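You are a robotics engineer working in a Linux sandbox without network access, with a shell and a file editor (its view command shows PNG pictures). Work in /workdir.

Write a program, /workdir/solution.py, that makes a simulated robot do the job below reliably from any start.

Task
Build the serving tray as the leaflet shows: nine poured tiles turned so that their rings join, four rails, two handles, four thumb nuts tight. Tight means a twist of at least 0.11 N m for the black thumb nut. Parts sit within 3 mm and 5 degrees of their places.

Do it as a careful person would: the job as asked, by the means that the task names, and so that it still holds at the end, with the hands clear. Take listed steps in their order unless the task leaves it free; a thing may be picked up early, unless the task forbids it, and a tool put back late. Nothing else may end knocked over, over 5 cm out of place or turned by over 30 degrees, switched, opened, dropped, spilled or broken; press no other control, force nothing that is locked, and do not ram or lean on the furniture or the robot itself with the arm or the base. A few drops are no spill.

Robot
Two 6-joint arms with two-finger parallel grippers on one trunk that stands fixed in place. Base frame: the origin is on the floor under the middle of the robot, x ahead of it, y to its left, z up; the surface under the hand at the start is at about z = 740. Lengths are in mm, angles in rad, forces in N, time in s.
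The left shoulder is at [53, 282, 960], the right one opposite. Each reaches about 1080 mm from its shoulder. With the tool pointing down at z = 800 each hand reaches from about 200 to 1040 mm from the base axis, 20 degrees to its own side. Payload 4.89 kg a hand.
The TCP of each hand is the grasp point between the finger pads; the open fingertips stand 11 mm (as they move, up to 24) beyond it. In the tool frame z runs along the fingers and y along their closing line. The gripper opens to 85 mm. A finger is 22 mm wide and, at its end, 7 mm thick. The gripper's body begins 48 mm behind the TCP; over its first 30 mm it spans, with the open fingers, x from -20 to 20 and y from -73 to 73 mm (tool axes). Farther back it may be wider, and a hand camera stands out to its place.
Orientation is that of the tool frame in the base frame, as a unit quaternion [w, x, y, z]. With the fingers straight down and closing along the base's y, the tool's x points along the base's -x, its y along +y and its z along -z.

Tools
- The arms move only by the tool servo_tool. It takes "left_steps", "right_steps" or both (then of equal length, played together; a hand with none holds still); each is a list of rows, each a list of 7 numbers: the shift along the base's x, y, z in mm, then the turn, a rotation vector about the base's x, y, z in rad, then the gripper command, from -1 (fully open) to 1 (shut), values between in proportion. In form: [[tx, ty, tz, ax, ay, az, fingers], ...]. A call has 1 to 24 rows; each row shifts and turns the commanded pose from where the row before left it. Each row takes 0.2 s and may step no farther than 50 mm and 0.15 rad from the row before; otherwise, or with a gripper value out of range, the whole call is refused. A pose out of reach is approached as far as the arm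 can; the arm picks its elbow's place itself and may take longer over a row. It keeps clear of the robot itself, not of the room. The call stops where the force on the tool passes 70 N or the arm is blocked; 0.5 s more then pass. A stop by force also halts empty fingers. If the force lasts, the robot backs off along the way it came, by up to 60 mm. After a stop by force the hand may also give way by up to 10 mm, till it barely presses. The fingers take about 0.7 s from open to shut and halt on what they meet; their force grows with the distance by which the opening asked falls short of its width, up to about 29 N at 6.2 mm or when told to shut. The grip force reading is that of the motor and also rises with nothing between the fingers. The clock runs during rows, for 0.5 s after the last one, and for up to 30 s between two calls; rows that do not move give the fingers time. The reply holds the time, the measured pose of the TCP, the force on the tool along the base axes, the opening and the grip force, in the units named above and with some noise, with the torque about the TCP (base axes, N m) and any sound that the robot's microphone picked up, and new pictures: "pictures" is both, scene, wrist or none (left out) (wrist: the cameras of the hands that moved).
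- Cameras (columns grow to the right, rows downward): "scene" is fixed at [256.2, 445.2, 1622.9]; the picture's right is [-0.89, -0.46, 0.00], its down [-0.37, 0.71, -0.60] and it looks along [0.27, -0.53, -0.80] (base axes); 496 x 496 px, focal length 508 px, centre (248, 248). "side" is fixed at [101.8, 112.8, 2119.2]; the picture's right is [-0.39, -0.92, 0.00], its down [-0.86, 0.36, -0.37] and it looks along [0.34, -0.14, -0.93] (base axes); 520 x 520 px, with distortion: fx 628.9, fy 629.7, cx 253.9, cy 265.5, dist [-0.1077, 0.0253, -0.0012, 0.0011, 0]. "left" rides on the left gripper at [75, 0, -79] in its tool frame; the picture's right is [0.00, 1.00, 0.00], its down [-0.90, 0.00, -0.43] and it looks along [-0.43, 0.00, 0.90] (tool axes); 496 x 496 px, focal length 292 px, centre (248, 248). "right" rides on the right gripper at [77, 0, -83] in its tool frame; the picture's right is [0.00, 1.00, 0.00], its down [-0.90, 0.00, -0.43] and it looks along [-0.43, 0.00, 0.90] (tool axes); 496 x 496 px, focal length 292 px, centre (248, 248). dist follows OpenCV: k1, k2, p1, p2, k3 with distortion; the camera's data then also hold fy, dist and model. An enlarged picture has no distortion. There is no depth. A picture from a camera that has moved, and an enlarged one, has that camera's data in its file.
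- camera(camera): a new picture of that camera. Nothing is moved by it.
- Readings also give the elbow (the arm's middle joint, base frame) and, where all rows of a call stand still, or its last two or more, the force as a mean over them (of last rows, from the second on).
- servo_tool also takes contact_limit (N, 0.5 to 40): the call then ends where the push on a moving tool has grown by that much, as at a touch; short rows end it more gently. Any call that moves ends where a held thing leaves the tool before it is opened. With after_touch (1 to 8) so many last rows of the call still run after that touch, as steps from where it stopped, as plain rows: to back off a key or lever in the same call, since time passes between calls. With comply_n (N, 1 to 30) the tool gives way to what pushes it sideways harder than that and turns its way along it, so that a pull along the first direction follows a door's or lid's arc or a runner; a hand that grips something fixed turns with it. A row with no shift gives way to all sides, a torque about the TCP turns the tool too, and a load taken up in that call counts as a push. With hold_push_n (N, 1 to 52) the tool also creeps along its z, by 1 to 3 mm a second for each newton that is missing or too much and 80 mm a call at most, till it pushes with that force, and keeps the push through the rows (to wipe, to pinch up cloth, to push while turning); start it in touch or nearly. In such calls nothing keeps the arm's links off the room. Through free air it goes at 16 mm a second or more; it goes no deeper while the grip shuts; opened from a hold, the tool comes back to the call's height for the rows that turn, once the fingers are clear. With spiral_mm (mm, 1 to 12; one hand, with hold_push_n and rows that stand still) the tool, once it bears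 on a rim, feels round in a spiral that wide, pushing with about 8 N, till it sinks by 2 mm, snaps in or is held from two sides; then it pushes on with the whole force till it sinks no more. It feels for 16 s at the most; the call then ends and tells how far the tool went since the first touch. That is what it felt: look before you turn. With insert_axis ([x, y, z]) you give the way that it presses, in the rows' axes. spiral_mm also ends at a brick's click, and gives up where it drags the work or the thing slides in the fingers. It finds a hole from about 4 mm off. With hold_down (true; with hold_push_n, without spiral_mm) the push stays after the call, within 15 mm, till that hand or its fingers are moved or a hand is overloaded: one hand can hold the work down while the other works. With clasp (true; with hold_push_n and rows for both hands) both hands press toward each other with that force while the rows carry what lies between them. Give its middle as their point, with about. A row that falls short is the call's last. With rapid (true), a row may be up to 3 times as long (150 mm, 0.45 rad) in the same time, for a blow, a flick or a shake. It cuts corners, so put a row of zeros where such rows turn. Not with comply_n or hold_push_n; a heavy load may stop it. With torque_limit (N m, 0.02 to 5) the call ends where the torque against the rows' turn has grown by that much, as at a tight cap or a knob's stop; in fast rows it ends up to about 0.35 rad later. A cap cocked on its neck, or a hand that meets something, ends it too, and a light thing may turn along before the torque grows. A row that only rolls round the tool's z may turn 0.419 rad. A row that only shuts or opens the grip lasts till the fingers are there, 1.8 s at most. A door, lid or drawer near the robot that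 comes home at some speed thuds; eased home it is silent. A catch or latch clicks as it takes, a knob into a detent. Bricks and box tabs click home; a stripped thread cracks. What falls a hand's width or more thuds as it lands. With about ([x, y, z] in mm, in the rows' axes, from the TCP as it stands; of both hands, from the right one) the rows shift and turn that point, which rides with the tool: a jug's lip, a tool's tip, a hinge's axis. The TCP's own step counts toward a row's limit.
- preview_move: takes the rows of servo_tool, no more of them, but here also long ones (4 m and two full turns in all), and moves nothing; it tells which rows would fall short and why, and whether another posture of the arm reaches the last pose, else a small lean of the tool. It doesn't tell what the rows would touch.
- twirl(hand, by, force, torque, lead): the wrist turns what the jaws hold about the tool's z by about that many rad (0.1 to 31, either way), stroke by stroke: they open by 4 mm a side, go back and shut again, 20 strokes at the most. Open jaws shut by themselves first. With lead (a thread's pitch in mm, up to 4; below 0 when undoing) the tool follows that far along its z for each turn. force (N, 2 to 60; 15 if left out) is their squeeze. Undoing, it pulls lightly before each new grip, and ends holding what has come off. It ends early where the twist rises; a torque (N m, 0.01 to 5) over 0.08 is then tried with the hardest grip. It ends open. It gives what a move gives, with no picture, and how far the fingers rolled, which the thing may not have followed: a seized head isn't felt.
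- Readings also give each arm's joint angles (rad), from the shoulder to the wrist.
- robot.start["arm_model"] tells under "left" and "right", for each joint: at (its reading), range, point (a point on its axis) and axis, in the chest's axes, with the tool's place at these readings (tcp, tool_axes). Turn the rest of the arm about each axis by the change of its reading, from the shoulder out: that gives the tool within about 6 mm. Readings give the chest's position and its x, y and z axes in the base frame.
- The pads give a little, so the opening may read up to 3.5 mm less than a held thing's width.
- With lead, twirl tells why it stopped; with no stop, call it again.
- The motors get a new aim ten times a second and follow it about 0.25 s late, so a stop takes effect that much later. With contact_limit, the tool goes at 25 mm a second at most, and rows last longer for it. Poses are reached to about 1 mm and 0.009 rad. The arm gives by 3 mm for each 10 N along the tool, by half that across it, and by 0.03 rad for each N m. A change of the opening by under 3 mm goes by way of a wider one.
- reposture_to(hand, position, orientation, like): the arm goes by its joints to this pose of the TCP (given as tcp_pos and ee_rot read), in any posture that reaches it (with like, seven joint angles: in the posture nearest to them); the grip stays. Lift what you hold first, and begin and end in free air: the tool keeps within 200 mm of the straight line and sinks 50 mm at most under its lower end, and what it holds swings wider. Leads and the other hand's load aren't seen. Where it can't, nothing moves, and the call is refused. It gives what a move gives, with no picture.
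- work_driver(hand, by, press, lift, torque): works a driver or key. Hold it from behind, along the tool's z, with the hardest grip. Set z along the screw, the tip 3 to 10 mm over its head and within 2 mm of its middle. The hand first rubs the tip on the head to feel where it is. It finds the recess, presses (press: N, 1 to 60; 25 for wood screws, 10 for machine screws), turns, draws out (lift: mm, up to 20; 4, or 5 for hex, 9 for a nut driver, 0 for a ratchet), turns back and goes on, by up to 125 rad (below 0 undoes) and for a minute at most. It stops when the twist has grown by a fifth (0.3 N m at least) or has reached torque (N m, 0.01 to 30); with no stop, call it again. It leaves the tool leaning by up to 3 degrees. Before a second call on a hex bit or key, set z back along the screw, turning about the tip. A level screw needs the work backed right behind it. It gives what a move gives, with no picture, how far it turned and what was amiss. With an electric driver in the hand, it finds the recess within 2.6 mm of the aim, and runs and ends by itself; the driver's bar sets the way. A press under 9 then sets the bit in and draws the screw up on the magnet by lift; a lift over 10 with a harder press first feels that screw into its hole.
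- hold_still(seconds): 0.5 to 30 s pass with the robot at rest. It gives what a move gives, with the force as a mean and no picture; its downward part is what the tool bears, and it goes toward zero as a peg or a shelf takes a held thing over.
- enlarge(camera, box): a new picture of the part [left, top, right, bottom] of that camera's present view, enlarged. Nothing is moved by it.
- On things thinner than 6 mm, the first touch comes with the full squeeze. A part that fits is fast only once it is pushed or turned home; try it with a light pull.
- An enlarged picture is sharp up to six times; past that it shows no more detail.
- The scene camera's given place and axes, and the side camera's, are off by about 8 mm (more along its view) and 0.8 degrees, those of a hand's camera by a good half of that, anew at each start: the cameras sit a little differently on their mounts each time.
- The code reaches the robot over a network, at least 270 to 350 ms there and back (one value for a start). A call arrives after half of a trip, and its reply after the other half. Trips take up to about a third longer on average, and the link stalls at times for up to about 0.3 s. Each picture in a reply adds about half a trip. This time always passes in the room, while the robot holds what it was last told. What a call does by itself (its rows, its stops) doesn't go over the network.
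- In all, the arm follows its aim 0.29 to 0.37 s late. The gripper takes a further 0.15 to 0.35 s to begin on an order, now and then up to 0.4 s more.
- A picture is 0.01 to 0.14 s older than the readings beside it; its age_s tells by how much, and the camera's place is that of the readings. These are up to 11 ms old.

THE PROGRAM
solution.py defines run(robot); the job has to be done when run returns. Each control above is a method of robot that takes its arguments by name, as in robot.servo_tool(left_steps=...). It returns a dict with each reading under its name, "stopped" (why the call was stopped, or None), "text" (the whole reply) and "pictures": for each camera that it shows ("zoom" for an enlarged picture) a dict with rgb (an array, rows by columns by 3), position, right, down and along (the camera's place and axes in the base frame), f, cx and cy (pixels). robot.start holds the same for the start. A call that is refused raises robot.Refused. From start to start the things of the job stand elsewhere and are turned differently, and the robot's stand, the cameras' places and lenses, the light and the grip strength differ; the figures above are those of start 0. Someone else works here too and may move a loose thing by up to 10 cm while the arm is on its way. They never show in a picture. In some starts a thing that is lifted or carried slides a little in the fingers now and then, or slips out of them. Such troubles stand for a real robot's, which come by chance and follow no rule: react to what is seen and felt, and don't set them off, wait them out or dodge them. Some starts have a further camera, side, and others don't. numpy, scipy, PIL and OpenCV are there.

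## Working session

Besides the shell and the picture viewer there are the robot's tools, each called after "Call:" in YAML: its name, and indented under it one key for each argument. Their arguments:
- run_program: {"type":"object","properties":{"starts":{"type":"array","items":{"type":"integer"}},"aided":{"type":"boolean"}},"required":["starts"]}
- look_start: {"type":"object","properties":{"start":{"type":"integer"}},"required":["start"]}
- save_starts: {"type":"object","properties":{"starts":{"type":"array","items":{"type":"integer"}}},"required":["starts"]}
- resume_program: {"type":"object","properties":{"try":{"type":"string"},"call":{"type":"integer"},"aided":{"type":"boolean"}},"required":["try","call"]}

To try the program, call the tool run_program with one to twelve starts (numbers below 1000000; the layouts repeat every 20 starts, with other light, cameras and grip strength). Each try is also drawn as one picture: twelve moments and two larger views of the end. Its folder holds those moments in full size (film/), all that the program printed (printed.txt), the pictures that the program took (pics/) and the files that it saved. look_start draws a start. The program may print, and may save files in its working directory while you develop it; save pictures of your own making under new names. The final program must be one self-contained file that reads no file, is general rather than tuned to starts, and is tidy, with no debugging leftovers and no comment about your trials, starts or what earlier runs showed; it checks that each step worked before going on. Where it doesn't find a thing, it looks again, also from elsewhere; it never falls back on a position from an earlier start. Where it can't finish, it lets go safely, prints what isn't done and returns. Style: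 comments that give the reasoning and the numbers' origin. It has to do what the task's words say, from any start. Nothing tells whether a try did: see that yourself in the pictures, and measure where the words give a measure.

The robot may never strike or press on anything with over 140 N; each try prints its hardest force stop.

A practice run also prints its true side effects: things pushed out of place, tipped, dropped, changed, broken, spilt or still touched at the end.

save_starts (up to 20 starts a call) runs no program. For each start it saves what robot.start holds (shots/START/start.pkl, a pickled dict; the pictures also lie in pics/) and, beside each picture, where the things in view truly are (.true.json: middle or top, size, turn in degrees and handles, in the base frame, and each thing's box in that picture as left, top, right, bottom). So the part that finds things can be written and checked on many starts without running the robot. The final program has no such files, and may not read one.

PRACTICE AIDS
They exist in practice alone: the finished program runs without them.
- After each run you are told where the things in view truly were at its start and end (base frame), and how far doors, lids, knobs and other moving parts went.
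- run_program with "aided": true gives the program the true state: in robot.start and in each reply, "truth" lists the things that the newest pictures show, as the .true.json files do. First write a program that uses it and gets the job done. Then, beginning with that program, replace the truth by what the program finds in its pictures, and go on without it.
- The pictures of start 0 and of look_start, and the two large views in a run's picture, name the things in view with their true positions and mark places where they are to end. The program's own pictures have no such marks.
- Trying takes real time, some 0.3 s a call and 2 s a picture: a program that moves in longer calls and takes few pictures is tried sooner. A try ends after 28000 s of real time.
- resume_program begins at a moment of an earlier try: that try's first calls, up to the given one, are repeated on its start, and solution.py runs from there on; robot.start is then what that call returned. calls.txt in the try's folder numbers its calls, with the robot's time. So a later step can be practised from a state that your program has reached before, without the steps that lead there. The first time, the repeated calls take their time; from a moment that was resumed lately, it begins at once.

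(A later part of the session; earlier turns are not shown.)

```bash
cd /workdir && cat src/b_parts.py
```

```text
# ---------------------------------------------------------------- the parts

PITCH = 53.0
STUD = 91.0
BOARD = 12.0
STUD_TIP = 32.0
SHOULDER = 81.0
RIB = 3.4
BOW = 32.0
TOPPLED = np.radians(100.6)
TWIST = 0.18
STUD_RIM = np.r_[2 * CIRCLE, 3 * CIRCLE - UP], np.r_[CIRCLE, CIRCLE]
RIB_OUTLINE = np.array([[1.0, 0.0], [1.0, 1.8], [0.3, RIB]])

COLOURS = {"table": (120, 120, 120), "white": (155, 165, 185), "gold": (145, 120, 40), "teal": (20, 100, 115),
           "blue": (30, 50, 145), "navy": (22, 28, 65), "walnut": (108, 88, 83), "brass": (135, 102, 28),
           "black": (26, 28, 33), "wood": (109, 88, 72)}
RINGS = ((8, "white"), (29, "gold"), (36.3, "white"), (58.5, "teal"), (65.5, "white"), (76, "teal"),
         (87.3, "blue"), (93.5, "white"), (999, "navy"))


class Kind:
    """A sort of part. Its origin is the middle of its underside, and x runs along it."""

    def __init__(self, name, half, height, turns, tips, colour=None, cell=None, end_height=None):
        self.name, self.half, self.height = name, np.array(half, float), height
        self.turns, self.tips, self.colour, self.cell = turns, tips, colour, cell
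        self.end_height = height if end_height is None else end_height
        self.long = half[0] > half[1]
        self.bevel = 0.38 if cell else 0.15 if colour == "walnut" else 0.0
        self.width, self.tall = (10, 36) if colour == "brass" else (2 * half[1], height)
        # A rail's top is no darker than the shadow round it, so it is told by its hue.
        self.weights = np.float32([1, 1, 0.15 if colour == "walnut" else 1])

    def covers(self, points, margin=0.0):
        if self is NUT:
            return np.hypot(points[..., 0], points[..., 1]) <= self.half[0] + margin
        return (np.abs(points[..., :2]) <= self.half + margin).all(-1)

    def top(self, points):
        return np.where(np.abs(points[..., 0]) > SHOULDER, self.end_height, self.height)

    def paint(self, points):
        """The colours of the part's upper face at the points."""
        if self.cell is None:
            return np.array(COLOURS[self.colour])
        radius = np.linalg.norm(points[..., :2] + PITCH * np.array(self.cell), axis=-1)
        return np.array([COLOURS[name] for _, name in RINGS])[np.searchsorted([r for r, _ in RINGS], radius)]

    @functools.cache
    def pattern(self, step, margin=6.0):
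        """A raster of points on the part and on the table round it, and their tones as a camera blurs them."""
        half = np.round((self.half + margin) / step) * step
        points = plane_points(np.eye(4), *half, step / 3)
        rgb = np.where(self.covers(points)[..., None], self.paint(points), COLOURS["table"]).astype(np.float32)
        tones = tone(cv2.GaussianBlur(rgb, (0, 0), 1.2 / (step / 3))[::3, ::3]) * self.weights
        points = points[::3, ::3]
        points[..., 2] = self.top(points)
        return points, tones

    @functools.cache
    def blocks(self):
        """Convex pieces, each given by its corners, that make up the part's body."""
        if self is NUT:
            return [np.r_[12 * CIRCLE[::2], 12 * CIRCLE[::2] + self.height * UP]]
        if self is HANDLE:
            bow = [[-45, 0, 7], [-45, 0, 25], [-38, 0, BOW], [38, 0, BOW], [45, 0, 25], [45, 0, 7]]
            ball = 4.5 * np.r_[CIRCLE[::8], np.roll(CIRCLE[::4], 1, axis=1)]
            return [cuboid(101, 6, 0, 3), cuboid(96, 10, 0, 3), *(np.r_[ball + a, ball + b] for a, b in zip(bow, bow[1:]))]
        if self in RAILS:
            return [cuboid(SHOULDER, 10, 0, 18), cuboid(101, 10, self.end_height - 9, self.end_height)]
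        return [cuboid(*self.half, 0, self.height or -BOARD)]

    def lowest(self, T):
        return apply(T, np.concatenate(self.blocks()))[:, 2].min()

    @functools.cache
    def rim(self):
        """Points on the edges of the upper face, and the directions that lead out of it there."""
        if self is NUT:
            points, normals = np.r_[11.4 * CIRCLE, 4.35 * CIRCLE], np.r_[CIRCLE, CIRCLE]
        else:
            marks = []
            for axis in (0, 1):
                span = self.half[1 - axis] - (7.5 if self is HANDLE else 2.5)
                for along in np.linspace(-span, span, max(int(span / 2), 5)):
                    for sign in (-1, 1):
                        normal = sign * np.eye(3)[axis]
                        marks.append((normal * (self.half[axis] - self.bevel) + along * np.eye(3)[1 - axis], normal))
            if self.long:
                marks += [(3.5 * d + [sign * STUD, 0, 0], -d) for sign in (-1, 1) for d in CIRCLE[::2]]
            points, normals = map(np.array, zip(*marks))
        return points + np.outer(self.top(points), UP), normals


class Tray(Kind):
    """The base with the parts that are in place on it, taken as one thing. Its origin is on the base's top."""

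    def __init__(self, done=()):
        super().__init__("base", (101, 101), 0, 4, (), "wood")
        self.done = tuple(done)
        self.cells = [tuple(np.round(slot[:2, 3] / PITCH).astype(int)) for kind, slot in done if kind.cell]

    def paint(self, points):
        flat = np.abs(points[..., :2])
        ribs = (np.abs(wrap(flat - PITCH / 2, PITCH)).min(-1) < 1.3) & (flat.max(-1) < SHOULDER)
        rgb = np.where(ribs[..., None], COLOURS["black"], COLOURS["wood"])
        for kind, slot in self.done:
            local = apply(inverse(slot), points)
            covered = kind.covers(local)
            rgb[covered] = kind.paint(local[covered])
        return rgb

    def top(self, points):
        height = np.zeros(points.shape[:-1])
        for kind, slot in self.done:
            height[kind.covers(apply(inverse(slot), points), 1.5)] = slot[2, 3] + kind.height
        return height

    def rim(self):
        """The rims of the tiles."""
        rims = [(apply(slot, kind.rim()[0]), kind.rim()[1] @ slot[:3, :3].T) for kind, slot in self.done if kind.cell]
        return [np.concatenate(both) for both in zip(*rims)]


MIDDLE = Kind("middle tile", (25, 25), 10, 4, (2.5, 5.5), cell=(0, 0))
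EDGE = Kind("edge tile", (25, 25), 10, 1, (2.5, 5.5), cell=(1, 0))
CORNER = Kind("corner tile", (25, 25), 10, 1, (4, 5.5), cell=(1, 1))
LOW_RAIL = Kind("lower rail", (101, 10), 18, 2, (11, 13.5), "walnut", end_height=9)
HIGH_RAIL = Kind("upper rail", (101, 10), 18, 2, (11, 13.5), "walnut")
HANDLE = Kind("handle", (101, 10), 3, 2, (14, 22), "brass")
NUT = Kind("thumb nut", (12, 12), 11, 1, (3, 5.5), "black")
RAILS = (LOW_RAIL, HIGH_RAIL)
KINDS = (MIDDLE, EDGE, CORNER, *RAILS, HANDLE, NUT)


def likeness(view, kind, T, margin=6.0):
    """Correlation (1 at best) between the picture and a part lying at T, and the picture's contrast."""
    points, tones = kind.pattern(1.5, margin)
    seen = view.sample(apply(T, points), view.tones) * kind.weights
    # Where a flank of the part faces the camera, the rim beyond it shows that flank, not the table.
    eye = apply(inverse(T), view.eye)
    foot = points + (eye - points) * (points[..., 2:] / (points[..., 2:] - eye[2]))
    known = np.isfinite(seen[..., 0])
    if known.mean() < 0.9:
        return 0.0, 0.0
    known &= kind.covers(points) | ~kind.covers(foot)
    seen, tones = seen[known] - seen[known].mean(0), tones[known] - tones[known].mean(0)
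    product = (seen * tones).sum()
    return product / np.sqrt((seen ** 2).sum() * (tones ** 2).sum() + 1e-9), product / (tones ** 2).sum()


def is_turned_so(view, kind, T):
    """Whether the tile at T shows this pattern, turned so, rather than another. Glare dims all alike."""
    best = max((likeness(view, other, T @ pose(yaw=i * QUARTER), 0.0)[0], other is kind and i == 0)
               for other in (MIDDLE, EDGE, CORNER) for i in range(4 // other.turns))
    return best[0] > 0.2 and best[1]


def climb(views, kind, T, axes=(0, 1, 5), first=3.0, last=0.5):
    """Slides and turns T, along and about these of its axes, to where the likeness is best."""
    def score(trial):
        return np.mean([likeness(view, kind, trial)[0] for view in views])

    moves = np.eye(6)[list(axes)] / [1, 1, 1, 25, kind.half[0], kind.half[0]]
    best, size = score(T), first
    while size >= last:
        trials = [nudged(T, move * size * sign) for move in moves for sign in (-1, 1)]
        scores = [score(trial) for trial in trials]
        if max(scores) > best + 1e-4:
            best, T = max(scores), trials[np.argmax(scores)]
        else:
            size /= 2
    return best, T


class Part:
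    def __init__(self, kind, T, score=0.0):
        self.kind, self.T, self.score = kind, T, score
        self.sure, self.tried = False, []

    def flip(self):
        """Takes the underside for the top: a nut stays a nut, and one sort of rail becomes the other."""
        self.T = self.T @ rolled(np.pi, self.kind.height / 2)
        self.kind = {LOW_RAIL: HIGH_RAIL, HIGH_RAIL: LOW_RAIL, NUT: NUT}[self.kind]

    def grip_line(self):
        """A frame in the middle of what the fingers take of it: x along the part, z as near upright as can be."""
        return self.T @ pose(UP * (BOW if self.kind is HANDLE else self.kind.height / 2)) @ rolled(-roll_of(self.T))

    def is_same(self, other):
        """Whether the two look alike and lie alike."""
        off = inverse(other.T) @ self.T
        return (self.kind.colour == other.kind.colour and self.kind.cell == other.kind.cell
                and abs(off[0, 3]) < 0.3 * self.kind.half[0] + 5 and abs(off[1, 3]) < 10
                and (self.kind is NUT or abs(wrap(yaw_of(off), 2 * np.pi / self.kind.turns)) < 0.25))

    def overlaps(self, other):
        """Whether the two cannot both be there: a middle point of one lies in the other."""
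        return any(b.kind.covers(apply(inverse(b.T) @ a.T, np.outer([-0.5, 0, 0.5], [a.kind.half[0], 0, 0]))).any()
                   for a, b in ((self, other), (other, self)))


def is_gone(view, part):
    """Whether the view shows the part's place, but not the part."""
    points = corners(part.T, *(part.kind.half + 10))
    return np.isfinite(view.sample(points)).all() and likeness(view, part.kind, part.T)[0] < 0.3


def without_doubles(parts):
    kept = []
    for part in sorted(parts, key=lambda p: -p.score):
        if not any(part.overlaps(other) for other in kept):
            kept.append(part)
    return kept


def find_parts(view, frame, radius, kinds=KINDS, least=0.6):
    """The parts that lie level with the frame, within about that radius of it, and are at least that alike."""
    step, hits = 3.0, []
    blurred = cv2.GaussianBlur(view.tones, (0, 0), 1.0 * view.f / (view.eye[2] - frame[2, 3]))
    for i, yaw in enumerate(yaw_of(frame) + np.radians(np.arange(-45, 45, 3.75))):
        points = plane_points(pose(frame[:3, 3] + 8 * UP, yaw), radius, radius, step)
        image = view.sample(points, blurred)
        image = np.where(np.isnan(image), np.nanmedian(image[::4, ::4], axis=(0, 1)), image)
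        for kind in kinds:
            # Only large parts need the fine steps in heading; both sorts of rail look alike at this size.
            if (i % 3 and kind.half[0] < 50) or (i and kind is NUT) or (kind is LOW_RAIL and HIGH_RAIL in kinds):
                continue
            for quarter in range(1 if kind is NUT else 4 // kind.turns):
                model = np.ascontiguousarray(np.rot90(kind.pattern(step)[1], quarter))
                match = cv2.matchTemplate(image * kind.weights, model, cv2.TM_CCOEFF_NORMED)
                peaks = (match > least - 0.05) & (match == cv2.dilate(match, np.ones((7, 7), np.uint8)))
                for row, col in np.argwhere(peaks):
                    place = points[row + model.shape[0] // 2, col + model.shape[1] // 2] - 8 * UP
                    hits.append(Part(kind, pose(place, yaw + quarter * QUARTER), match[row, col]))
    parts = []
    for kind in kinds:
        for hit in without_doubles([h for h in hits if h.kind is kind and likeness(view, kind, h.T)[1] > 0.2]):
            for sort in RAILS if kind in RAILS else (kind,):
                score, T = climb([view], sort, hit.T)
                if score > least and likeness(view, sort, T)[1] > 0.3:
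                    # A part that the picture's border cuts may seem shifted, so a whole view of it ranks higher.
                    cut = np.isnan(view.sample(corners(T, *(sort.half + 6), sort.height))).any()
                    parts.append(Part(sort, T, score - 0.15 * cut))
    return without_doubles(parts)


def edge_profiles(view, T, rim, across):
    """How clear an edge there is, from 0 to 1, along a short line across each rim point."""
    points, normals = rim
    lines = points[:, None] + normals[:, None] * across[:, None]
    sideways = np.cross(UP, normals)[:, None, None] * np.linspace(-0.4, 0.4, 5)[:, None]
    colour = np.log(view.sample(apply(T, lines[:, :, None] + sideways)).mean(2) + 20)
    pixel = np.linalg.norm(view.eye - T[:3, 3]) / view.f
    width = max(1.5, 0.6 * pixel / (across[1] - across[0]))
    step = gaussian_filter1d(colour, width, axis=1, order=1, mode="nearest") * 2.5 * width
    # Shadows change only the lightness, so that counts for less than the colour.
    size = np.nan_to_num(np.linalg.norm(step - 0.6 * step.mean(-1, keepdims=True), axis=-1))
    return size / (0.5 * size + 0.5 * size.max(1, keepdims=True) + 0.05)


def fit_rim(views, T, rim, spread, reach=3.0, pivot=None):
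    """Moves T so that the rim lies on edges. `spread` is how far it may be off along and about the pivot's axes.

    Returns the pose and the share of the rim points in view that have an edge right there.
    """
    points, normals = rim
    pivot = T if pivot is None else pivot
    relative, x, chance = inverse(pivot) @ T, np.zeros(6), np.random.default_rng(0)
    scatter = np.eye(6)
    for span in (reach, np.sqrt(reach), 1.0):
        across = np.linspace(-1.3 * span, 1.3 * span, 27 + 2 * int(3 * span))
        here, *near = [nudged(pivot, (x + dx) * spread) @ relative for dx in [np.zeros(6), *0.01 * np.eye(6)]]
        profiles, slopes = [], []
        for view in views:
            seen = np.isfinite(view.sample(apply(here, points))[:, 0])
            profiles.append(edge_profiles(view, here, rim, across)[seen])
            moved = [view.on_plane(view.project(apply(other, points)), here, points[:, 2]) for other in near]
            slopes.append(100 * ((np.array(moved) - points) * normals).sum(-1)[:, seen])
        profiles, slopes = np.vstack(profiles), np.hstack(slopes)
        if len(profiles) < 12:
            return T, 0.0

        def clarity(steps):
            column = (steps @ slopes - across[0]) / (across[1] - across[0])
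            return map_coordinates(profiles, [np.indices(column.shape)[1], column], order=1)

        # Random trials are drawn ever closer round the best ones; single edges would mislead a local search.
        step = np.zeros(6)
        for count in (3000,) + (500,) * 6:
            trials = chance.multivariate_normal(step, scatter, count)
            best = trials[np.argsort(0.005 * ((x + trials) ** 2).sum(1) - clarity(trials).mean(1))[:30]]
            step, scatter = best.mean(0), 1.5 * np.cov(best.T)
        x = x + step
        scatter = np.linalg.inv(np.eye(6) + slopes @ slopes.T / len(profiles) / (0.2 * span) ** 2)
    return nudged(pivot, x * spread) @ relative, (clarity(step[None]) > 0.4).mean()


# ---------------------------------------------------------------- parts that lie anyhow

def evidence(view, kind, known):
    """For each pixel: 1 if it has the part's colour, -1 if not, and 0 if one of the known parts accounts for it."""
    red, blue, light = np.moveaxis(cv2.GaussianBlur(view.tones, (0, 0), 0.8), -1, 0)
    # In glare and in shade, the wood is 0.05 to 0.3 redder than the table and brass 0.35 to 1.1 less blue.
    if kind is HANDLE:
        coloured, mistakable = blue < -0.35, (HANDLE, MIDDLE)
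    elif kind is NUT:
        coloured, mistakable = (light - blue < -0.5) & (np.abs(blue - 0.08) < 0.27) & (np.abs(red) < 0.15), (NUT,)
    else:
        coloured, mistakable = (red > 0.05) & (blue > -0.35), RAILS
    accounted = np.zeros(red.shape, np.uint8)
    for part in sorted(known, key=lambda p: p.T[2, 3] + p.kind.height):
        same = part.kind in mistakable or (kind in RAILS and part.kind.colour == "wood")
        accounted[view.silhouette(part.kind, part.T) > 0] = same
    return np.float32(np.where(coloured, 1.0 - cv2.dilate(accounted, np.ones((5, 5))), -1.0) * np.isfinite(red))


def shares(view, signs, kind, T):
    """How much of the outline of a part at T speaks for it, and how much against it."""
    inside = signs[view.silhouette(kind, T) > 0]
    return np.array([(inside > 0).sum(), (inside < 0).sum()]) / max(len(inside), 1)


def find_patches(view, signs, kind, frame, radius, allowed):
    """Rough poses for the part, where a patch of about its size has its colour."""
    step, hits = 3.0, []
    for yaw in np.radians(np.arange(0, 180, 5) if kind.long else [0]):
        points = plane_points(pose(frame[:3, 3] + 22 * UP, yaw), radius, radius, step)
        image = np.float32((view.sample(points, signs) > 0) & allowed(points))
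        share = cv2.blur(image, (7, round(2 * kind.half[0] / step)), borderType=cv2.BORDER_CONSTANT)
        for row, col in np.argwhere((share > 0.2) & (share == cv2.dilate(share, np.ones((21, 21), np.uint8)))):
            hits.append(Part(kind, pose(points[row, col] - kind.tall / 2 * UP, yaw), share[row, col]))
    return without_doubles(hits)


def fit_body(views, signs, kind, T):
    """The pose near T, lying on any side, whose outlines best cover what speaks for the part in the views."""
    middle = pose(UP * kind.tall / 2)
    scale = np.array([8, 4, 6, 0.3, 5 / kind.half[0], 4 / kind.half[0]])

    def improve(start, images, size):
        def place(x):
            return start @ middle @ pose(x[:3], axes=turn([0, x[4], x[5]])) @ rolled(x[3]) @ inverse(middle)

        def cost(x):
            return -sum(image[view.silhouette(kind, place(x * scale)) > 0].sum() for view, image in zip(views, images))

        fit = minimize(cost, np.zeros(6), method="Nelder-Mead",
                       options=dict(initial_simplex=size * np.r_[np.zeros((1, 6)), np.eye(6)], maxfev=250))
        return fit.fun, place(fit.x * scale)

    # Blurred and with little penalty, the evidence draws the outline from farther off.
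    blurred = [cv2.GaussianBlur(np.maximum(image, -0.15), (0, 0), 3) for image in signs]
    fits = []
    for i in range(4 if kind in RAILS else 6):
        start = T @ (pose(yaw=i * np.pi / 5) @ rolled(QUARTER * (i > 0), 5.5) if kind is NUT else
                     rolled(i * (QUARTER if kind in RAILS else np.pi / 3), kind.tall / 2))
        fit = None, start
        for images, size in ((blurred, 1.5), (signs, 0.7), (signs, -0.4)):
            fit = improve(fit[1], images, size)
        fits.append(fit)
    return min(fits, key=lambda fit: fit[0])[1]


# ---------------------------------------------------------------- the base

def rib_marks(view, base, reach, filled=()):
    """Both edges of the bare ribs where they show near their expected places: (axis, offset, pixels)."""
    across = np.arange(-reach, reach + 0.01, 0.1)
    marks = []
    for axis, line, cell in np.ndindex(2, 4, 3):
        if any((c[axis] in (line - 2, line - 1)) and c[1 - axis] == cell - 1 for c in filled):
            continue
        offset = (line - 1.5) * PITCH
        for along in (cell - 1 + np.linspace(-0.3, 0.3, 4)) * PITCH:
            local = np.zeros((len(across), 5, 3))
            local[..., axis], local[..., 1 - axis] = offset + across[:, None], along + np.linspace(-2, 2, 5)
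            red = view.sample(apply(base, local))[..., 0].mean(1)
            if np.isnan(red).any():
                continue
            first = last = np.argmin(gaussian_filter1d(red, 5))
            dark, wood = red[first], min(red[:5].mean(), red[-5:].mean())
            if wood < 1.6 * dark + 10:
                continue
            level = (dark + wood) / 2
            while first > 0 and red[first] < level:
                first -= 1
            while last < len(red) - 1 and red[last] < level:
                last += 1
            edges = np.zeros((2, 3))
            edges[:, 1 - axis] = along
            edges[0, axis] = offset + across[first] + 0.1 * (red[first] - level) / (red[first] - red[first + 1])
            edges[1, axis] = offset + across[last] - 0.1 * (red[last] - level) / (red[last] - red[last - 1])
            if edges[1, axis] - edges[0, axis] < 5:
                marks.append((axis, offset, *view.project(apply(base, edges)).ravel()))
    return np.array(marks).reshape(-1, 6)


def rib_errors(view, base, marks):
    """How far (mm) the ribs' middles are seen from where that base pose puts them."""
    axis, n = marks[:, 0].astype(int), np.arange(len(marks))
    eye = apply(inverse(base), view.eye)
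    error = 0
    for sign, pixels in ((-1, marks[:, 2:4]), (1, marks[:, 4:6])):
        seen = view.on_plane(pixels, base)[n, axis]
        slope = (seen - eye[axis]) / eye[2]
        # On the far side of a rib the outline is its top, not its foot.
        outline = (RIB_OUTLINE[:, 0] + sign * slope[:, None] * RIB_OUTLINE[:, 1]).max(1)
        error = error + (seen - marks[:, 1] - sign * outline) / 2
    return error


def fit_ribs(views, base, reaches, filled=(), height=False, mount=None):
    """Refines the base's pose on its ribs; if asked, also its height and the camera's mount.

    Returns the pose, the mount, and the least number of marks that agree in any view and direction.
    """
    x = np.r_[base[:3, 3], yaw_of(base), np.zeros(6) if mount is None else mount]
    free = np.array([True, True, height, True] + [mount is not None] * 6)
    scale = np.array([1, 1, 1, 0.01, 1, 1, 1, 0.01, 0.01, 0.01])

    def errors(values):
        x[free] = values
        if mount is not None:
            for view in views:
                view.set_mount(x[4:])
        return [rib_errors(view, pose(x[:3], x[3]), m) for view, m in zip(views, marks)]

    for reach in reaches:
        marks = [rib_marks(view, pose(x[:3], x[3]), reach, filled) for view in views]
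        start = x[free]
        # A weak pull toward the start keeps a fit on few marks from wandering.
        fit = least_squares(lambda v: np.concatenate(errors(v) + [(v - start) / scale[free] / 100]), start,
                            loss="soft_l1", f_scale=0.15, x_scale=scale[free])
        final = errors(fit.x)
    good = min((np.abs(e[m[:, 0] == axis]) < 0.45).sum() for e, m in zip(final, marks) for axis in (0, 1))
    return pose(x[:3], x[3]), x[4:], good
```

```bash
cd /workdir && cat src/c_table.py src/d_job.py
```

```text
# ---------------------------------------------------------------- what stands in the way

class Table:
    """A map of the table: where it is bare, the leaflets and the wall behind, and other people's things."""

    STEP = 3.0
    CLUTTER = 60.0
    WALL = 195.0
    LEAN = np.radians(30)
    BOARD_TOP = 270.0

    def __init__(self, z):
        self.z = z
        self.points = plane_points(pose([660, 0, z]), 510, 690, self.STEP)
        self.x, self.y = self.points[:, 0, 0], self.points[0, :, 1]
        self.seen, self.grey, self.bare, self.paper, self.ours = np.zeros((5, *self.points.shape[:2]), bool)
        self.foot, self.boards = None, np.zeros(len(self.y), bool)
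        self.clutter = np.full(self.seen.shape, 999.0, np.float32)

    def add(self, view):
        tones = view.sample(self.points, cv2.GaussianBlur(view.tones, (0, 0), 1.2))
        # Against the table, paper is about 0.15 bluer than red; the table itself varies by 0.05.
        cool = tones[..., 1] - tones[..., 0]
        grey = (np.abs(cool) < 0.075) & (np.abs(tones[..., 0]) < 0.06)
        grey |= (view.sample(self.points).max(-1) > 250) & (np.abs(cool) < 0.14)
        self.seen |= np.isfinite(cool)
        self.grey |= grey
        # Black things have the table's hue too. Of the shadows, only that of a leaflet is as dark.
        self.bare |= grey & (tones[..., 2] > -0.4)
        self.paper |= (cool > 0.09) & (cool < 0.3) & (tones[..., 2] > -0.3)

    def find_foot(self):
        """Finds the line on which the leaflets stand: behind it much more of the table's width is paper."""
        self.left = self.y[(self.grey.sum(0) * self.STEP > 150).nonzero()[0].max()]
        width = (self.paper & ~self.grey)[:, self.y < self.left].sum(1) * self.STEP
        rise = np.convolve(width, np.r_[np.ones(4), -np.ones(4)] / 4, "same")
        # The wall behind gives a second such rise.
        first = np.argmax(rise > max(120, 0.4 * rise.max()))
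        if first:
            self.foot = self.x[first + np.argmax(rise[first:first + 5])] - self.STEP
        return self.foot is not None

    def claim(self, *parts):
        """Takes what shows at these parts' places to be the job's own, and works out the obstacles anew."""
        for part in parts:
            self.ours |= part.kind.covers(apply(inverse(part.T), self.points), 10)
        self.front = self.x[(self.bare.sum(1) * self.STEP > 300).nonzero()[0].min()]
        back = (self.x > self.foot + 15) & (self.x < self.foot + 160)
        boards = (self.seen & ~self.grey & ~self.ours)[back].sum(0) > self.grey[back].sum(0)
        boards = cv2.morphologyEx(np.uint8(boards & (self.y < self.left)), cv2.MORPH_OPEN, np.ones((9, 1)))
        # Grey print passes for table, which leaves gaps; two leaflets stand much more than 120 mm apart.
        self.boards = cv2.morphologyEx(boards, cv2.MORPH_CLOSE, np.ones((41, 1))).ravel() > 0
        taken = self.seen & ~self.bare & ~self.ours & (self.y < self.left - 10)
        taken &= ((self.x > self.front + 10) & (self.x < self.foot - 10))[:, None]
        taken = cv2.morphologyEx(np.uint8(taken), cv2.MORPH_OPEN, np.ones((5, 5)))
        taken[:, self.y > self.left + 70] = 1
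        self.clutter = cv2.distanceTransform(1 - taken, cv2.DIST_L2, 5) * self.STEP - self.STEP

    def cell(self, points):
        return [(points[..., 0] - self.x[0]) / self.STEP, (points[..., 1] - self.y[0]) / self.STEP]

    def beside_boards(self, y):
        return np.abs(np.subtract.outer(y, self.y[self.boards])).min(-1, initial=999) - self.STEP

    def gap_to_tall(self, points):
        """Least distance from the points to the leaflets, taken as solid wedges, and to the wall."""
        depth, height = points[:, 0] - self.foot, points[:, 2] - self.z
        to_board = np.maximum.reduce([height * np.sin(self.LEAN) - depth * np.cos(self.LEAN),
                                      height - self.BOARD_TOP, self.beside_boards(points[:, 1])])
        return min(to_board.min(), self.WALL - depth.max())

    def beside_clutter(self, points):
        return map_coordinates(self.clutter, self.cell(points), order=1, mode="nearest")

    def gap_to_clutter(self, points):
        return np.maximum(self.beside_clutter(points), points[:, 2] - self.z - self.CLUTTER).min()

    def holds(self, points):
        """Whether a part could lie there, so that it is not a printed one or a thing on the next table."""
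        x, y = points[..., 0], points[..., 1]
        on_board = (x > self.foot) & (np.interp(y, self.y, self.boards) > 0)
        return (self.front < x) & (x < self.foot + self.WALL) & (y < self.left) & ~on_board

    def is_free(self, points, margin):
        """Whether the points lie on table that was seen, that far from its edges and from other people's things."""
        x, y = points[:, 0], points[:, 1]
        return (self.front + margin < x.min() and x.max() < self.foot - margin and y.max() < self.left - margin
                and map_coordinates(self.seen, self.cell(points), order=0).all()
                and self.gap_to_clutter(points) > margin)


# ---------------------------------------------------------------- the workplace

AROUND = [pose(yaw=i * QUARTER) for i in range(4)]

# The leaflet's steps: each part and its place, seen from the middle of the base's upper face.
STEPS = ([(MIDDLE, pose())]
         + [(EDGE, R @ pose([PITCH, 0, 0])) for R in AROUND]
         + [(CORNER, R @ pose([PITCH, PITCH, 0])) for R in AROUND]
         + [(LOW_RAIL, pose([s * STUD, 0, 0], QUARTER)) for s in (1, -1)]
         + [(HIGH_RAIL, pose([0, s * STUD, 0])) for s in (-1, 1)]
         + [(HANDLE, pose([0, s * STUD, 18])) for s in (-1, 1)]
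         + [(NUT, R @ pose([STUD, STUD, 21])) for R in AROUND])


def spread(kind, along, across, height, roll, pitch, yaw):
    """How far a part may be off; the turns are given as the way (mm) that its edges go."""
    return np.array([along, across, height, roll / kind.half[1], pitch / kind.half[0], yaw / kind.half[0]])


def alike(kind):
    return RAILS if kind in RAILS else (kind,)


def box_gaps(points, T, half, height):
    """How far each point is beside, and how far above, a box that stands on T."""
    local = apply(inverse(T), points)
    return np.linalg.norm(np.maximum(np.abs(local[:, :2]) - half, 0), axis=1), local[:, 2] - height


class Workplace:
    """What is known of the table, the tray and the loose parts, and how the arms get about among them."""

    def __init__(self, robot):
        self.robot = robot
        self.arms = (Arm(robot, "left"), Arm(robot, "right"))
        self.base = self.table = self.active = None
        self.tray, self.loose, self.todo = Tray(), [], list(STEPS)

    # ---- moving about

    def park(self, arm):
        arm.set_opening(85)
        self.travel(arm, pose([420, arm.side * 470, 960], axes=DOWN))

    def use(self, arm):
        """Only one arm is over the work at a time."""
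        if self.active not in (None, arm):
            self.park(self.active)
        self.active = arm

    def known(self, *but):
        """All the parts whose poses are known."""
        placed = [Part(kind, self.base @ slot) for kind, slot in self.tray.done]
        return [part for part in (Part(self.tray, self.base), *placed, *self.loose) if part not in but]

    def obstacles(self, *but):
        """Boxes (pose, half sizes, height) for the loose parts and for the tray as far as it is built."""
        boxes = [(self.base @ R @ pose([STUD, STUD, 0]), (3, 3), STUD_TIP) for R in AROUND]
        for part in self.known(*but):
            boxes.append((part.T, part.kind.half, part.kind.height))
            boxes += [(part.T, (50, 5), HANDLE.tall)] * (part.kind is HANDLE)
        return boxes

    def route(self, arm, goal, level):
        """Up to the level and across, round the front of the leaflets if they are in the way."""
        ends = [at_height(T, max(T[2, 3], level)) for T in (arm.aim, goal)]
        # A pose given twice makes the arm pause there; it would cut the corner otherwise.
        if self.table is None or self.table.foot is None:
            return [ends[0], *ends]
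        points = hand_points(round(max(arm.width, 42.5 * (1 - arm.fingers))))
        if arm.load:
            points = np.r_[points, corners(arm.held, *arm.load.kind.half)]
        gaps = [self.table.gap_to_tall(apply(between(*ends, t), points)) for t in np.linspace(0, 1, 25)]
        if min(gaps) > min(15, gaps[0] - 1, gaps[-1] - 1):
            return [ends[0], *ends]
        return [ends[0], ends[0], *[pose([min(0, self.table.foot - 120 - T[0, 3]), 0, 0]) @ T for T in ends], ends[1]]

    def travel(self, arm, goal):
        """Moves the empty hand, with its fingertips some 100 mm above the table. A viewpoint need not be exact."""
        arm.go(*self.route(arm, goal, (740 if self.table is None else self.table.z) + 120), goal, within=100)

    def is_safe(self, arm, T):
        return arm.reaches(T) and self.table.gap_to_tall(apply(T, hand_points(85))) > 15

    def face(self, point, distance, pitch=0.15, roll=0.0):
        """Brings a hand camera to face the point, leaning back from the leaflets as needed. Returns its arm or None."""
        for arm in sorted(self.arms, key=lambda a: a is not self.active):
            for less in (0, 0.15, 0.3, 0.45, 0.6):
                T = arm.facing(point, distance, pitch=pitch - less, roll=roll)
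                if self.is_safe(arm, T):
                    self.use(arm)
                    self.travel(arm, T)
                    return arm
        return None

    # ---- getting to know the place

    def find_base(self, arm, near):
        """Coarse pose of the base. A find counts only in the middle of the picture, where all of it shows."""
        for shift in ((0, 0), (70, 0), (-90, 0), (0, 150), (0, -150)):
            frame = pose([*shift, 0]) @ near
            for _ in range(3):
                self.travel(arm, arm.facing(frame[:3, 3], 380, pitch=0.1, row=-0.35))
                found = find_parts(arm.look_around(), frame, 300, [self.tray], 0.3)
                if not found:
                    break
                way, frame = np.linalg.norm((found[0].T - frame)[:2, 3]), found[0].T
                if way < 25 and found[0].score > 0.45:
                    return frame
        raise Trouble("the base is not to be found")

    def calibrate(self, arm):
        """Finds how the camera really sits on the hand, from nine views of the base's ribs, far and near."""
        self.use(arm)
        base = pose([640, 30, 740 + BOARD]) if self.base is None else self.base
        for attempt in range(3):
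            if attempt or self.base is None:
                base = self.find_base(arm, base)
            views = []
            for yaw, pitch, roll, distance, column in (
                    (0, 0, 0, 260, -0.42), (-60, 25, 0, 230, 0), (0, 5, 20, 240, 0),
                    (0, 0, 0, 260, 0.42), (60, -15, 0, 250, 0), (30, 25, -15, 220, 0)):
                angles = np.radians([yaw * arm.side, pitch, roll * arm.side])
                self.travel(arm, arm.facing(base[:3, 3], distance, *angles, column=column * arm.side))
                views.append(arm.look(corners(base, 88, 88)))
                if len(views) == 1:
                    base = fit_ribs(views, base, (18, 8, 4), height=True)[0]
            base, mount, good = fit_ribs(views, base, (16, 8, 4), height=True, mount=arm.mount)
            if good < 8:
                continue
            for yaw in (1.2, 0, -1.2):
                arm.go(pose(base[:3, 3] + 65 * UP, yaw * arm.side, DOWN) @ pose([-25, 0, 0]))
                views.append(arm.look_around())
            base, mount, good = fit_ribs(views, base, (4, 4), height=True, mount=mount)
            if good >= 6:
                self.base, arm.mount = base, mount
                return
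        raise Trouble(f"the {arm.name} camera could not be calibrated")

    def sweep(self, arm, shift=0.0):
        """Yields views of this arm's half of the table from 390 mm above it, front to back, and their middles."""
        x, y = 310 + shift, self.base[1, 3] + (255 if arm.side > 0 else -215) - shift
        while x < 950:
            self.use(arm)
            arm.set_opening(85)
            self.travel(arm, arm.over(np.array([x, y, self.table.z]), 390))
            yield arm.look_around(), pose([x + 80, y, self.table.z])
            last = 999 if self.table.foot is None else self.table.foot - 25
            if x > last - 20:
                return
            x = min(x + 118, last)

    def prepare(self):
        """Calibrates both hand cameras, maps the table and takes stock of the parts."""
        self.park(self.arms[1])
        found = []
        for arm in self.arms:
            self.calibrate(arm)
            self.table = self.table or Table(self.base[2, 3] - BOARD)
            for i, (view, frame) in enumerate(self.sweep(arm)):
                if i == 0:
                    front = plane_points(pose([-150, 0, -BOARD]) @ self.base, 100, 200, 4)
                    shift = np.nanmedian(view.sample(front, view.tones), axis=(0, 1))
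                    arm.table_tone, view.tones = arm.table_tone + shift, view.tones - shift
                self.table.add(view)
                found += find_parts(view, frame, 350, least=0.62)
                if frame[0, 3] > 700:
                    self.table.find_foot()
        if self.table.foot is None:
            raise Trouble("the leaflet, which the arms must keep clear of, is not to be found")
        self.take_stock(found)

    def take_stock(self, found):
        found = [p for p in without_doubles(found) if not self.tray.covers(apply(inverse(self.base), p.T[:3, 3]))]
        self.table.claim(Part(self.tray, self.base))
        for part in found:
            if self.table.holds(part.T[:3, 3]) and self.lacks(part.kind):
                self.loose.append(part)
        self.table.claim(*self.loose)

    def lacks(self, kind):
        return sum(k in alike(kind) for k, _ in self.todo) > sum(p.kind in alike(kind) for p in self.loose)

    # ---- keeping track

    def look_at_base(self, tray):
        """Measures where the base is now, given what is on it: it slides easily. Returns the picture."""
        for _ in range(3):
            arm = self.face(self.base[:3, 3], 240)
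            if arm is None:
                break
            view = arm.look(corners(self.base, 112, 112, 10))
            score, base = climb([view], tray, self.base, first=4.0, last=1.0)
            if score > 0.4 and np.linalg.norm((base - self.base)[:2, 3]) < 15:
                if len(tray.cells) < 9:
                    base, _, good = fit_ribs([view], base, (5, 4), tray.cells)
                    if good >= 3:
                        self.base = base
                        return view
                if tray.cells:
                    base, good = fit_rim([view], base, tray.rim(), spread(tray, 1, 1, 0.01, 0.01, 0.01, 1), 2.0)
                    if good > 0.5:
                        self.base = base
                        return view
            self.base = self.find_base(arm, self.base)
        raise Trouble("the base cannot be measured")

    def look_at_studs(self, arm, slot, places):
        """Corrects the base's pose by the studs at these places along the slot, each seen from straight above."""
        pairs = []
        for place in places:
            tip = at_height(self.base @ slot @ pose([place, 0, 0]), self.base[2, 3] + STUD_TIP)
            poses = [arm.over(tip[:3, 3], 160, yaw) for yaw in (0, 0.8, -0.8, 1.6, -1.6, 2.4, -2.4)]
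            self.travel(arm, next((T for T in poses if self.is_safe(arm, T)), poses[0]))
            seen, good = fit_rim([arm.look(corners(tip, 12, 12))], tip, STUD_RIM, np.r_[1, 1, [1e-4] * 4], 2.0)
            if good < 0.5:
                raise Trouble("a stud does not show where it should")
            pairs.append((tip[:3, 3], seen[:3, 3]))
        expected, seen = np.swapaxes(pairs, 0, 1)
        spin = np.subtract(*(np.arctan2(*(p[-1] - p[0])[1::-1]) for p in (seen, expected)))
        self.base = pose(seen.mean(0), spin) @ pose(-expected.mean(0)) @ self.base

    def examine(self, part):
        """Measures a part that may lie anyhow, from three sides. Returns whether it is there."""
        kind, views = part.kind, []
        frame = pose(part.grip_line()[:3, 3], np.arctan2(part.T[1, 0], part.T[0, 0]))
        for pitch, roll in ((0.15, -0.3), (0.15, 0.3), (-0.25, 0.0)):
            arm = self.face(frame[:3, 3], 270 if kind.long else 200, pitch, roll)
            views += [arm.look_around(corners(frame, *(kind.half + 30)))] if arm else []
        if not views:
            return False
        if kind.cell:
            score, part.T = climb(views, kind, part.T, range(6), 6.0)
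            there = score > 0.4
        else:
            signs = [evidence(view, kind, self.known(part)) for view in views]
            part.T = fit_body(views, signs, kind, part.T)
            pro, contra = np.mean([shares(view, image, kind, part.T) for view, image in zip(views, signs)], 0)
            there = pro > max(0.1, 1.5 * contra) and contra < 0.25
            if part.T[2, 2] < 0 and kind is not HANDLE:
                part.flip()
            if kind is NUT:
                part.T = part.T @ pose(yaw=np.arctan2(-part.T[2, 0], part.T[2, 1]))
        if there and (kind.cell or tilt_of(part.T) < 0.5):
            fits = [(*fit_rim(views, part.T, sort.rim(), spread(kind, 2, 2, 2, 1.5, 2, 2), 4.0), sort)
                    for sort in alike(kind)]
            T, good, sort = max(fits, key=lambda fit: fit[1])
            if good > 0.6:
                part.T, part.kind = T, sort
            there = good > 0.6 or not kind.cell
        # Nothing lies inside the tray or the table: such a find is an edge of something else.
        inside = plane_points(part.T @ pose(kind.tall / 2 * UP), *([0.8, 0.4] * kind.half), 4).reshape(-1, 3)
        gaps = [box_gaps(inside, *box) for box in self.obstacles(*self.loose)]
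        sunk = inside[:, 2].min() < self.table.z or any(((b == 0) & (a < 0)).mean() > 0.2 for b, a in gaps)
        self.rest_on_table(part)
        return there and not sunk

    def rest_on_table(self, part):
        """If the part lies on the table but for the error of measuring, makes that exact."""
        kind, T = part.kind, part.T
        roll = roll_of(T)
        side = np.sign(roll) * TOPPLED if kind is HANDLE and abs(roll) > 1 else roll - wrap(roll, QUARTER)
        flat = pose(T[:3, 3], np.arctan2(T[1, 0], T[0, 0])) @ rolled(side)
        flat = raised(flat, self.table.z - kind.lowest(flat))
        if np.abs(corners(T, *kind.half) - corners(flat, *kind.half))[:, 2].max() < 3.5:
            part.T = flat

    def is_on_table(self, part):
        return abs(part.kind.lowest(part.T) - self.table.z) + abs(part.T[2, 0]) < 1e-6

    def is_stray(self, part):
        """Whether the part lies on something, or has fallen over."""
        return not self.is_on_table(part) or tilt_of(part.T) > 1e-3

    def views_round(self, point):
        """Yields views of the table and their middles: first round the point, then all over."""
        for shift in (0, 90, -110):
            frame = pose([min(point[0] + shift, self.table.foot), point[1], self.table.z])
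            arm = self.face(frame[:3, 3], 350)
            if arm:
                yield arm.look_around(), frame
        for arm in sorted(self.arms, key=lambda a: -a.side * point[1]):
            yield from self.sweep(arm, 55)

    def suspects(self, view, frame, kind):
        """Yields what may be missing parts in the view: clear finds of any kind, then less clear ones of this kind."""
        for part in find_parts(view, frame, 300):
            if self.lacks(part.kind) and (
                    part.kind.cell or shares(view, evidence(view, part.kind, self.known()), part.kind, part.T)[0] > 0.3):
                yield part
        if kind.cell:
            yield from find_parts(view, frame, 300, [kind], 0.4)
            return

        def allowed(points):
            return self.table.holds(points) & (kind.long | (self.table.beside_clutter(points) > 10))

        yield from find_patches(view, evidence(view, kind, self.known()), kind, frame, 300, allowed)[:3]
        # A rail that has dropped onto its studs hardly shows against the base.
        yield from (Part(sort, self.base @ slot) for sort, slot in self.todo if sort is kind and kind in RAILS)

    def search(self, kind, point):
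        """Looks for a part that has been moved or has fallen, beginning round the point."""
        false = []
        for view, frame in self.views_round(point):
            self.loose = [p for p in self.loose if not is_gone(view, p)]
            for part in self.suspects(view, frame, kind):
                if self.table.holds(part.T[:3, 3]) and not any(part.is_same(other) for other in self.known() + false):
                    false.append(Part(part.kind, part.T))
                    if self.examine(part) and not any(part.is_same(other) for other in self.known()):
                        self.loose.append(part)
                        self.table.claim(*[part] * (not self.is_stray(part)))
                    if not self.lacks(kind):
                        return
        raise Trouble(f"no {kind.name} is to be found")
```

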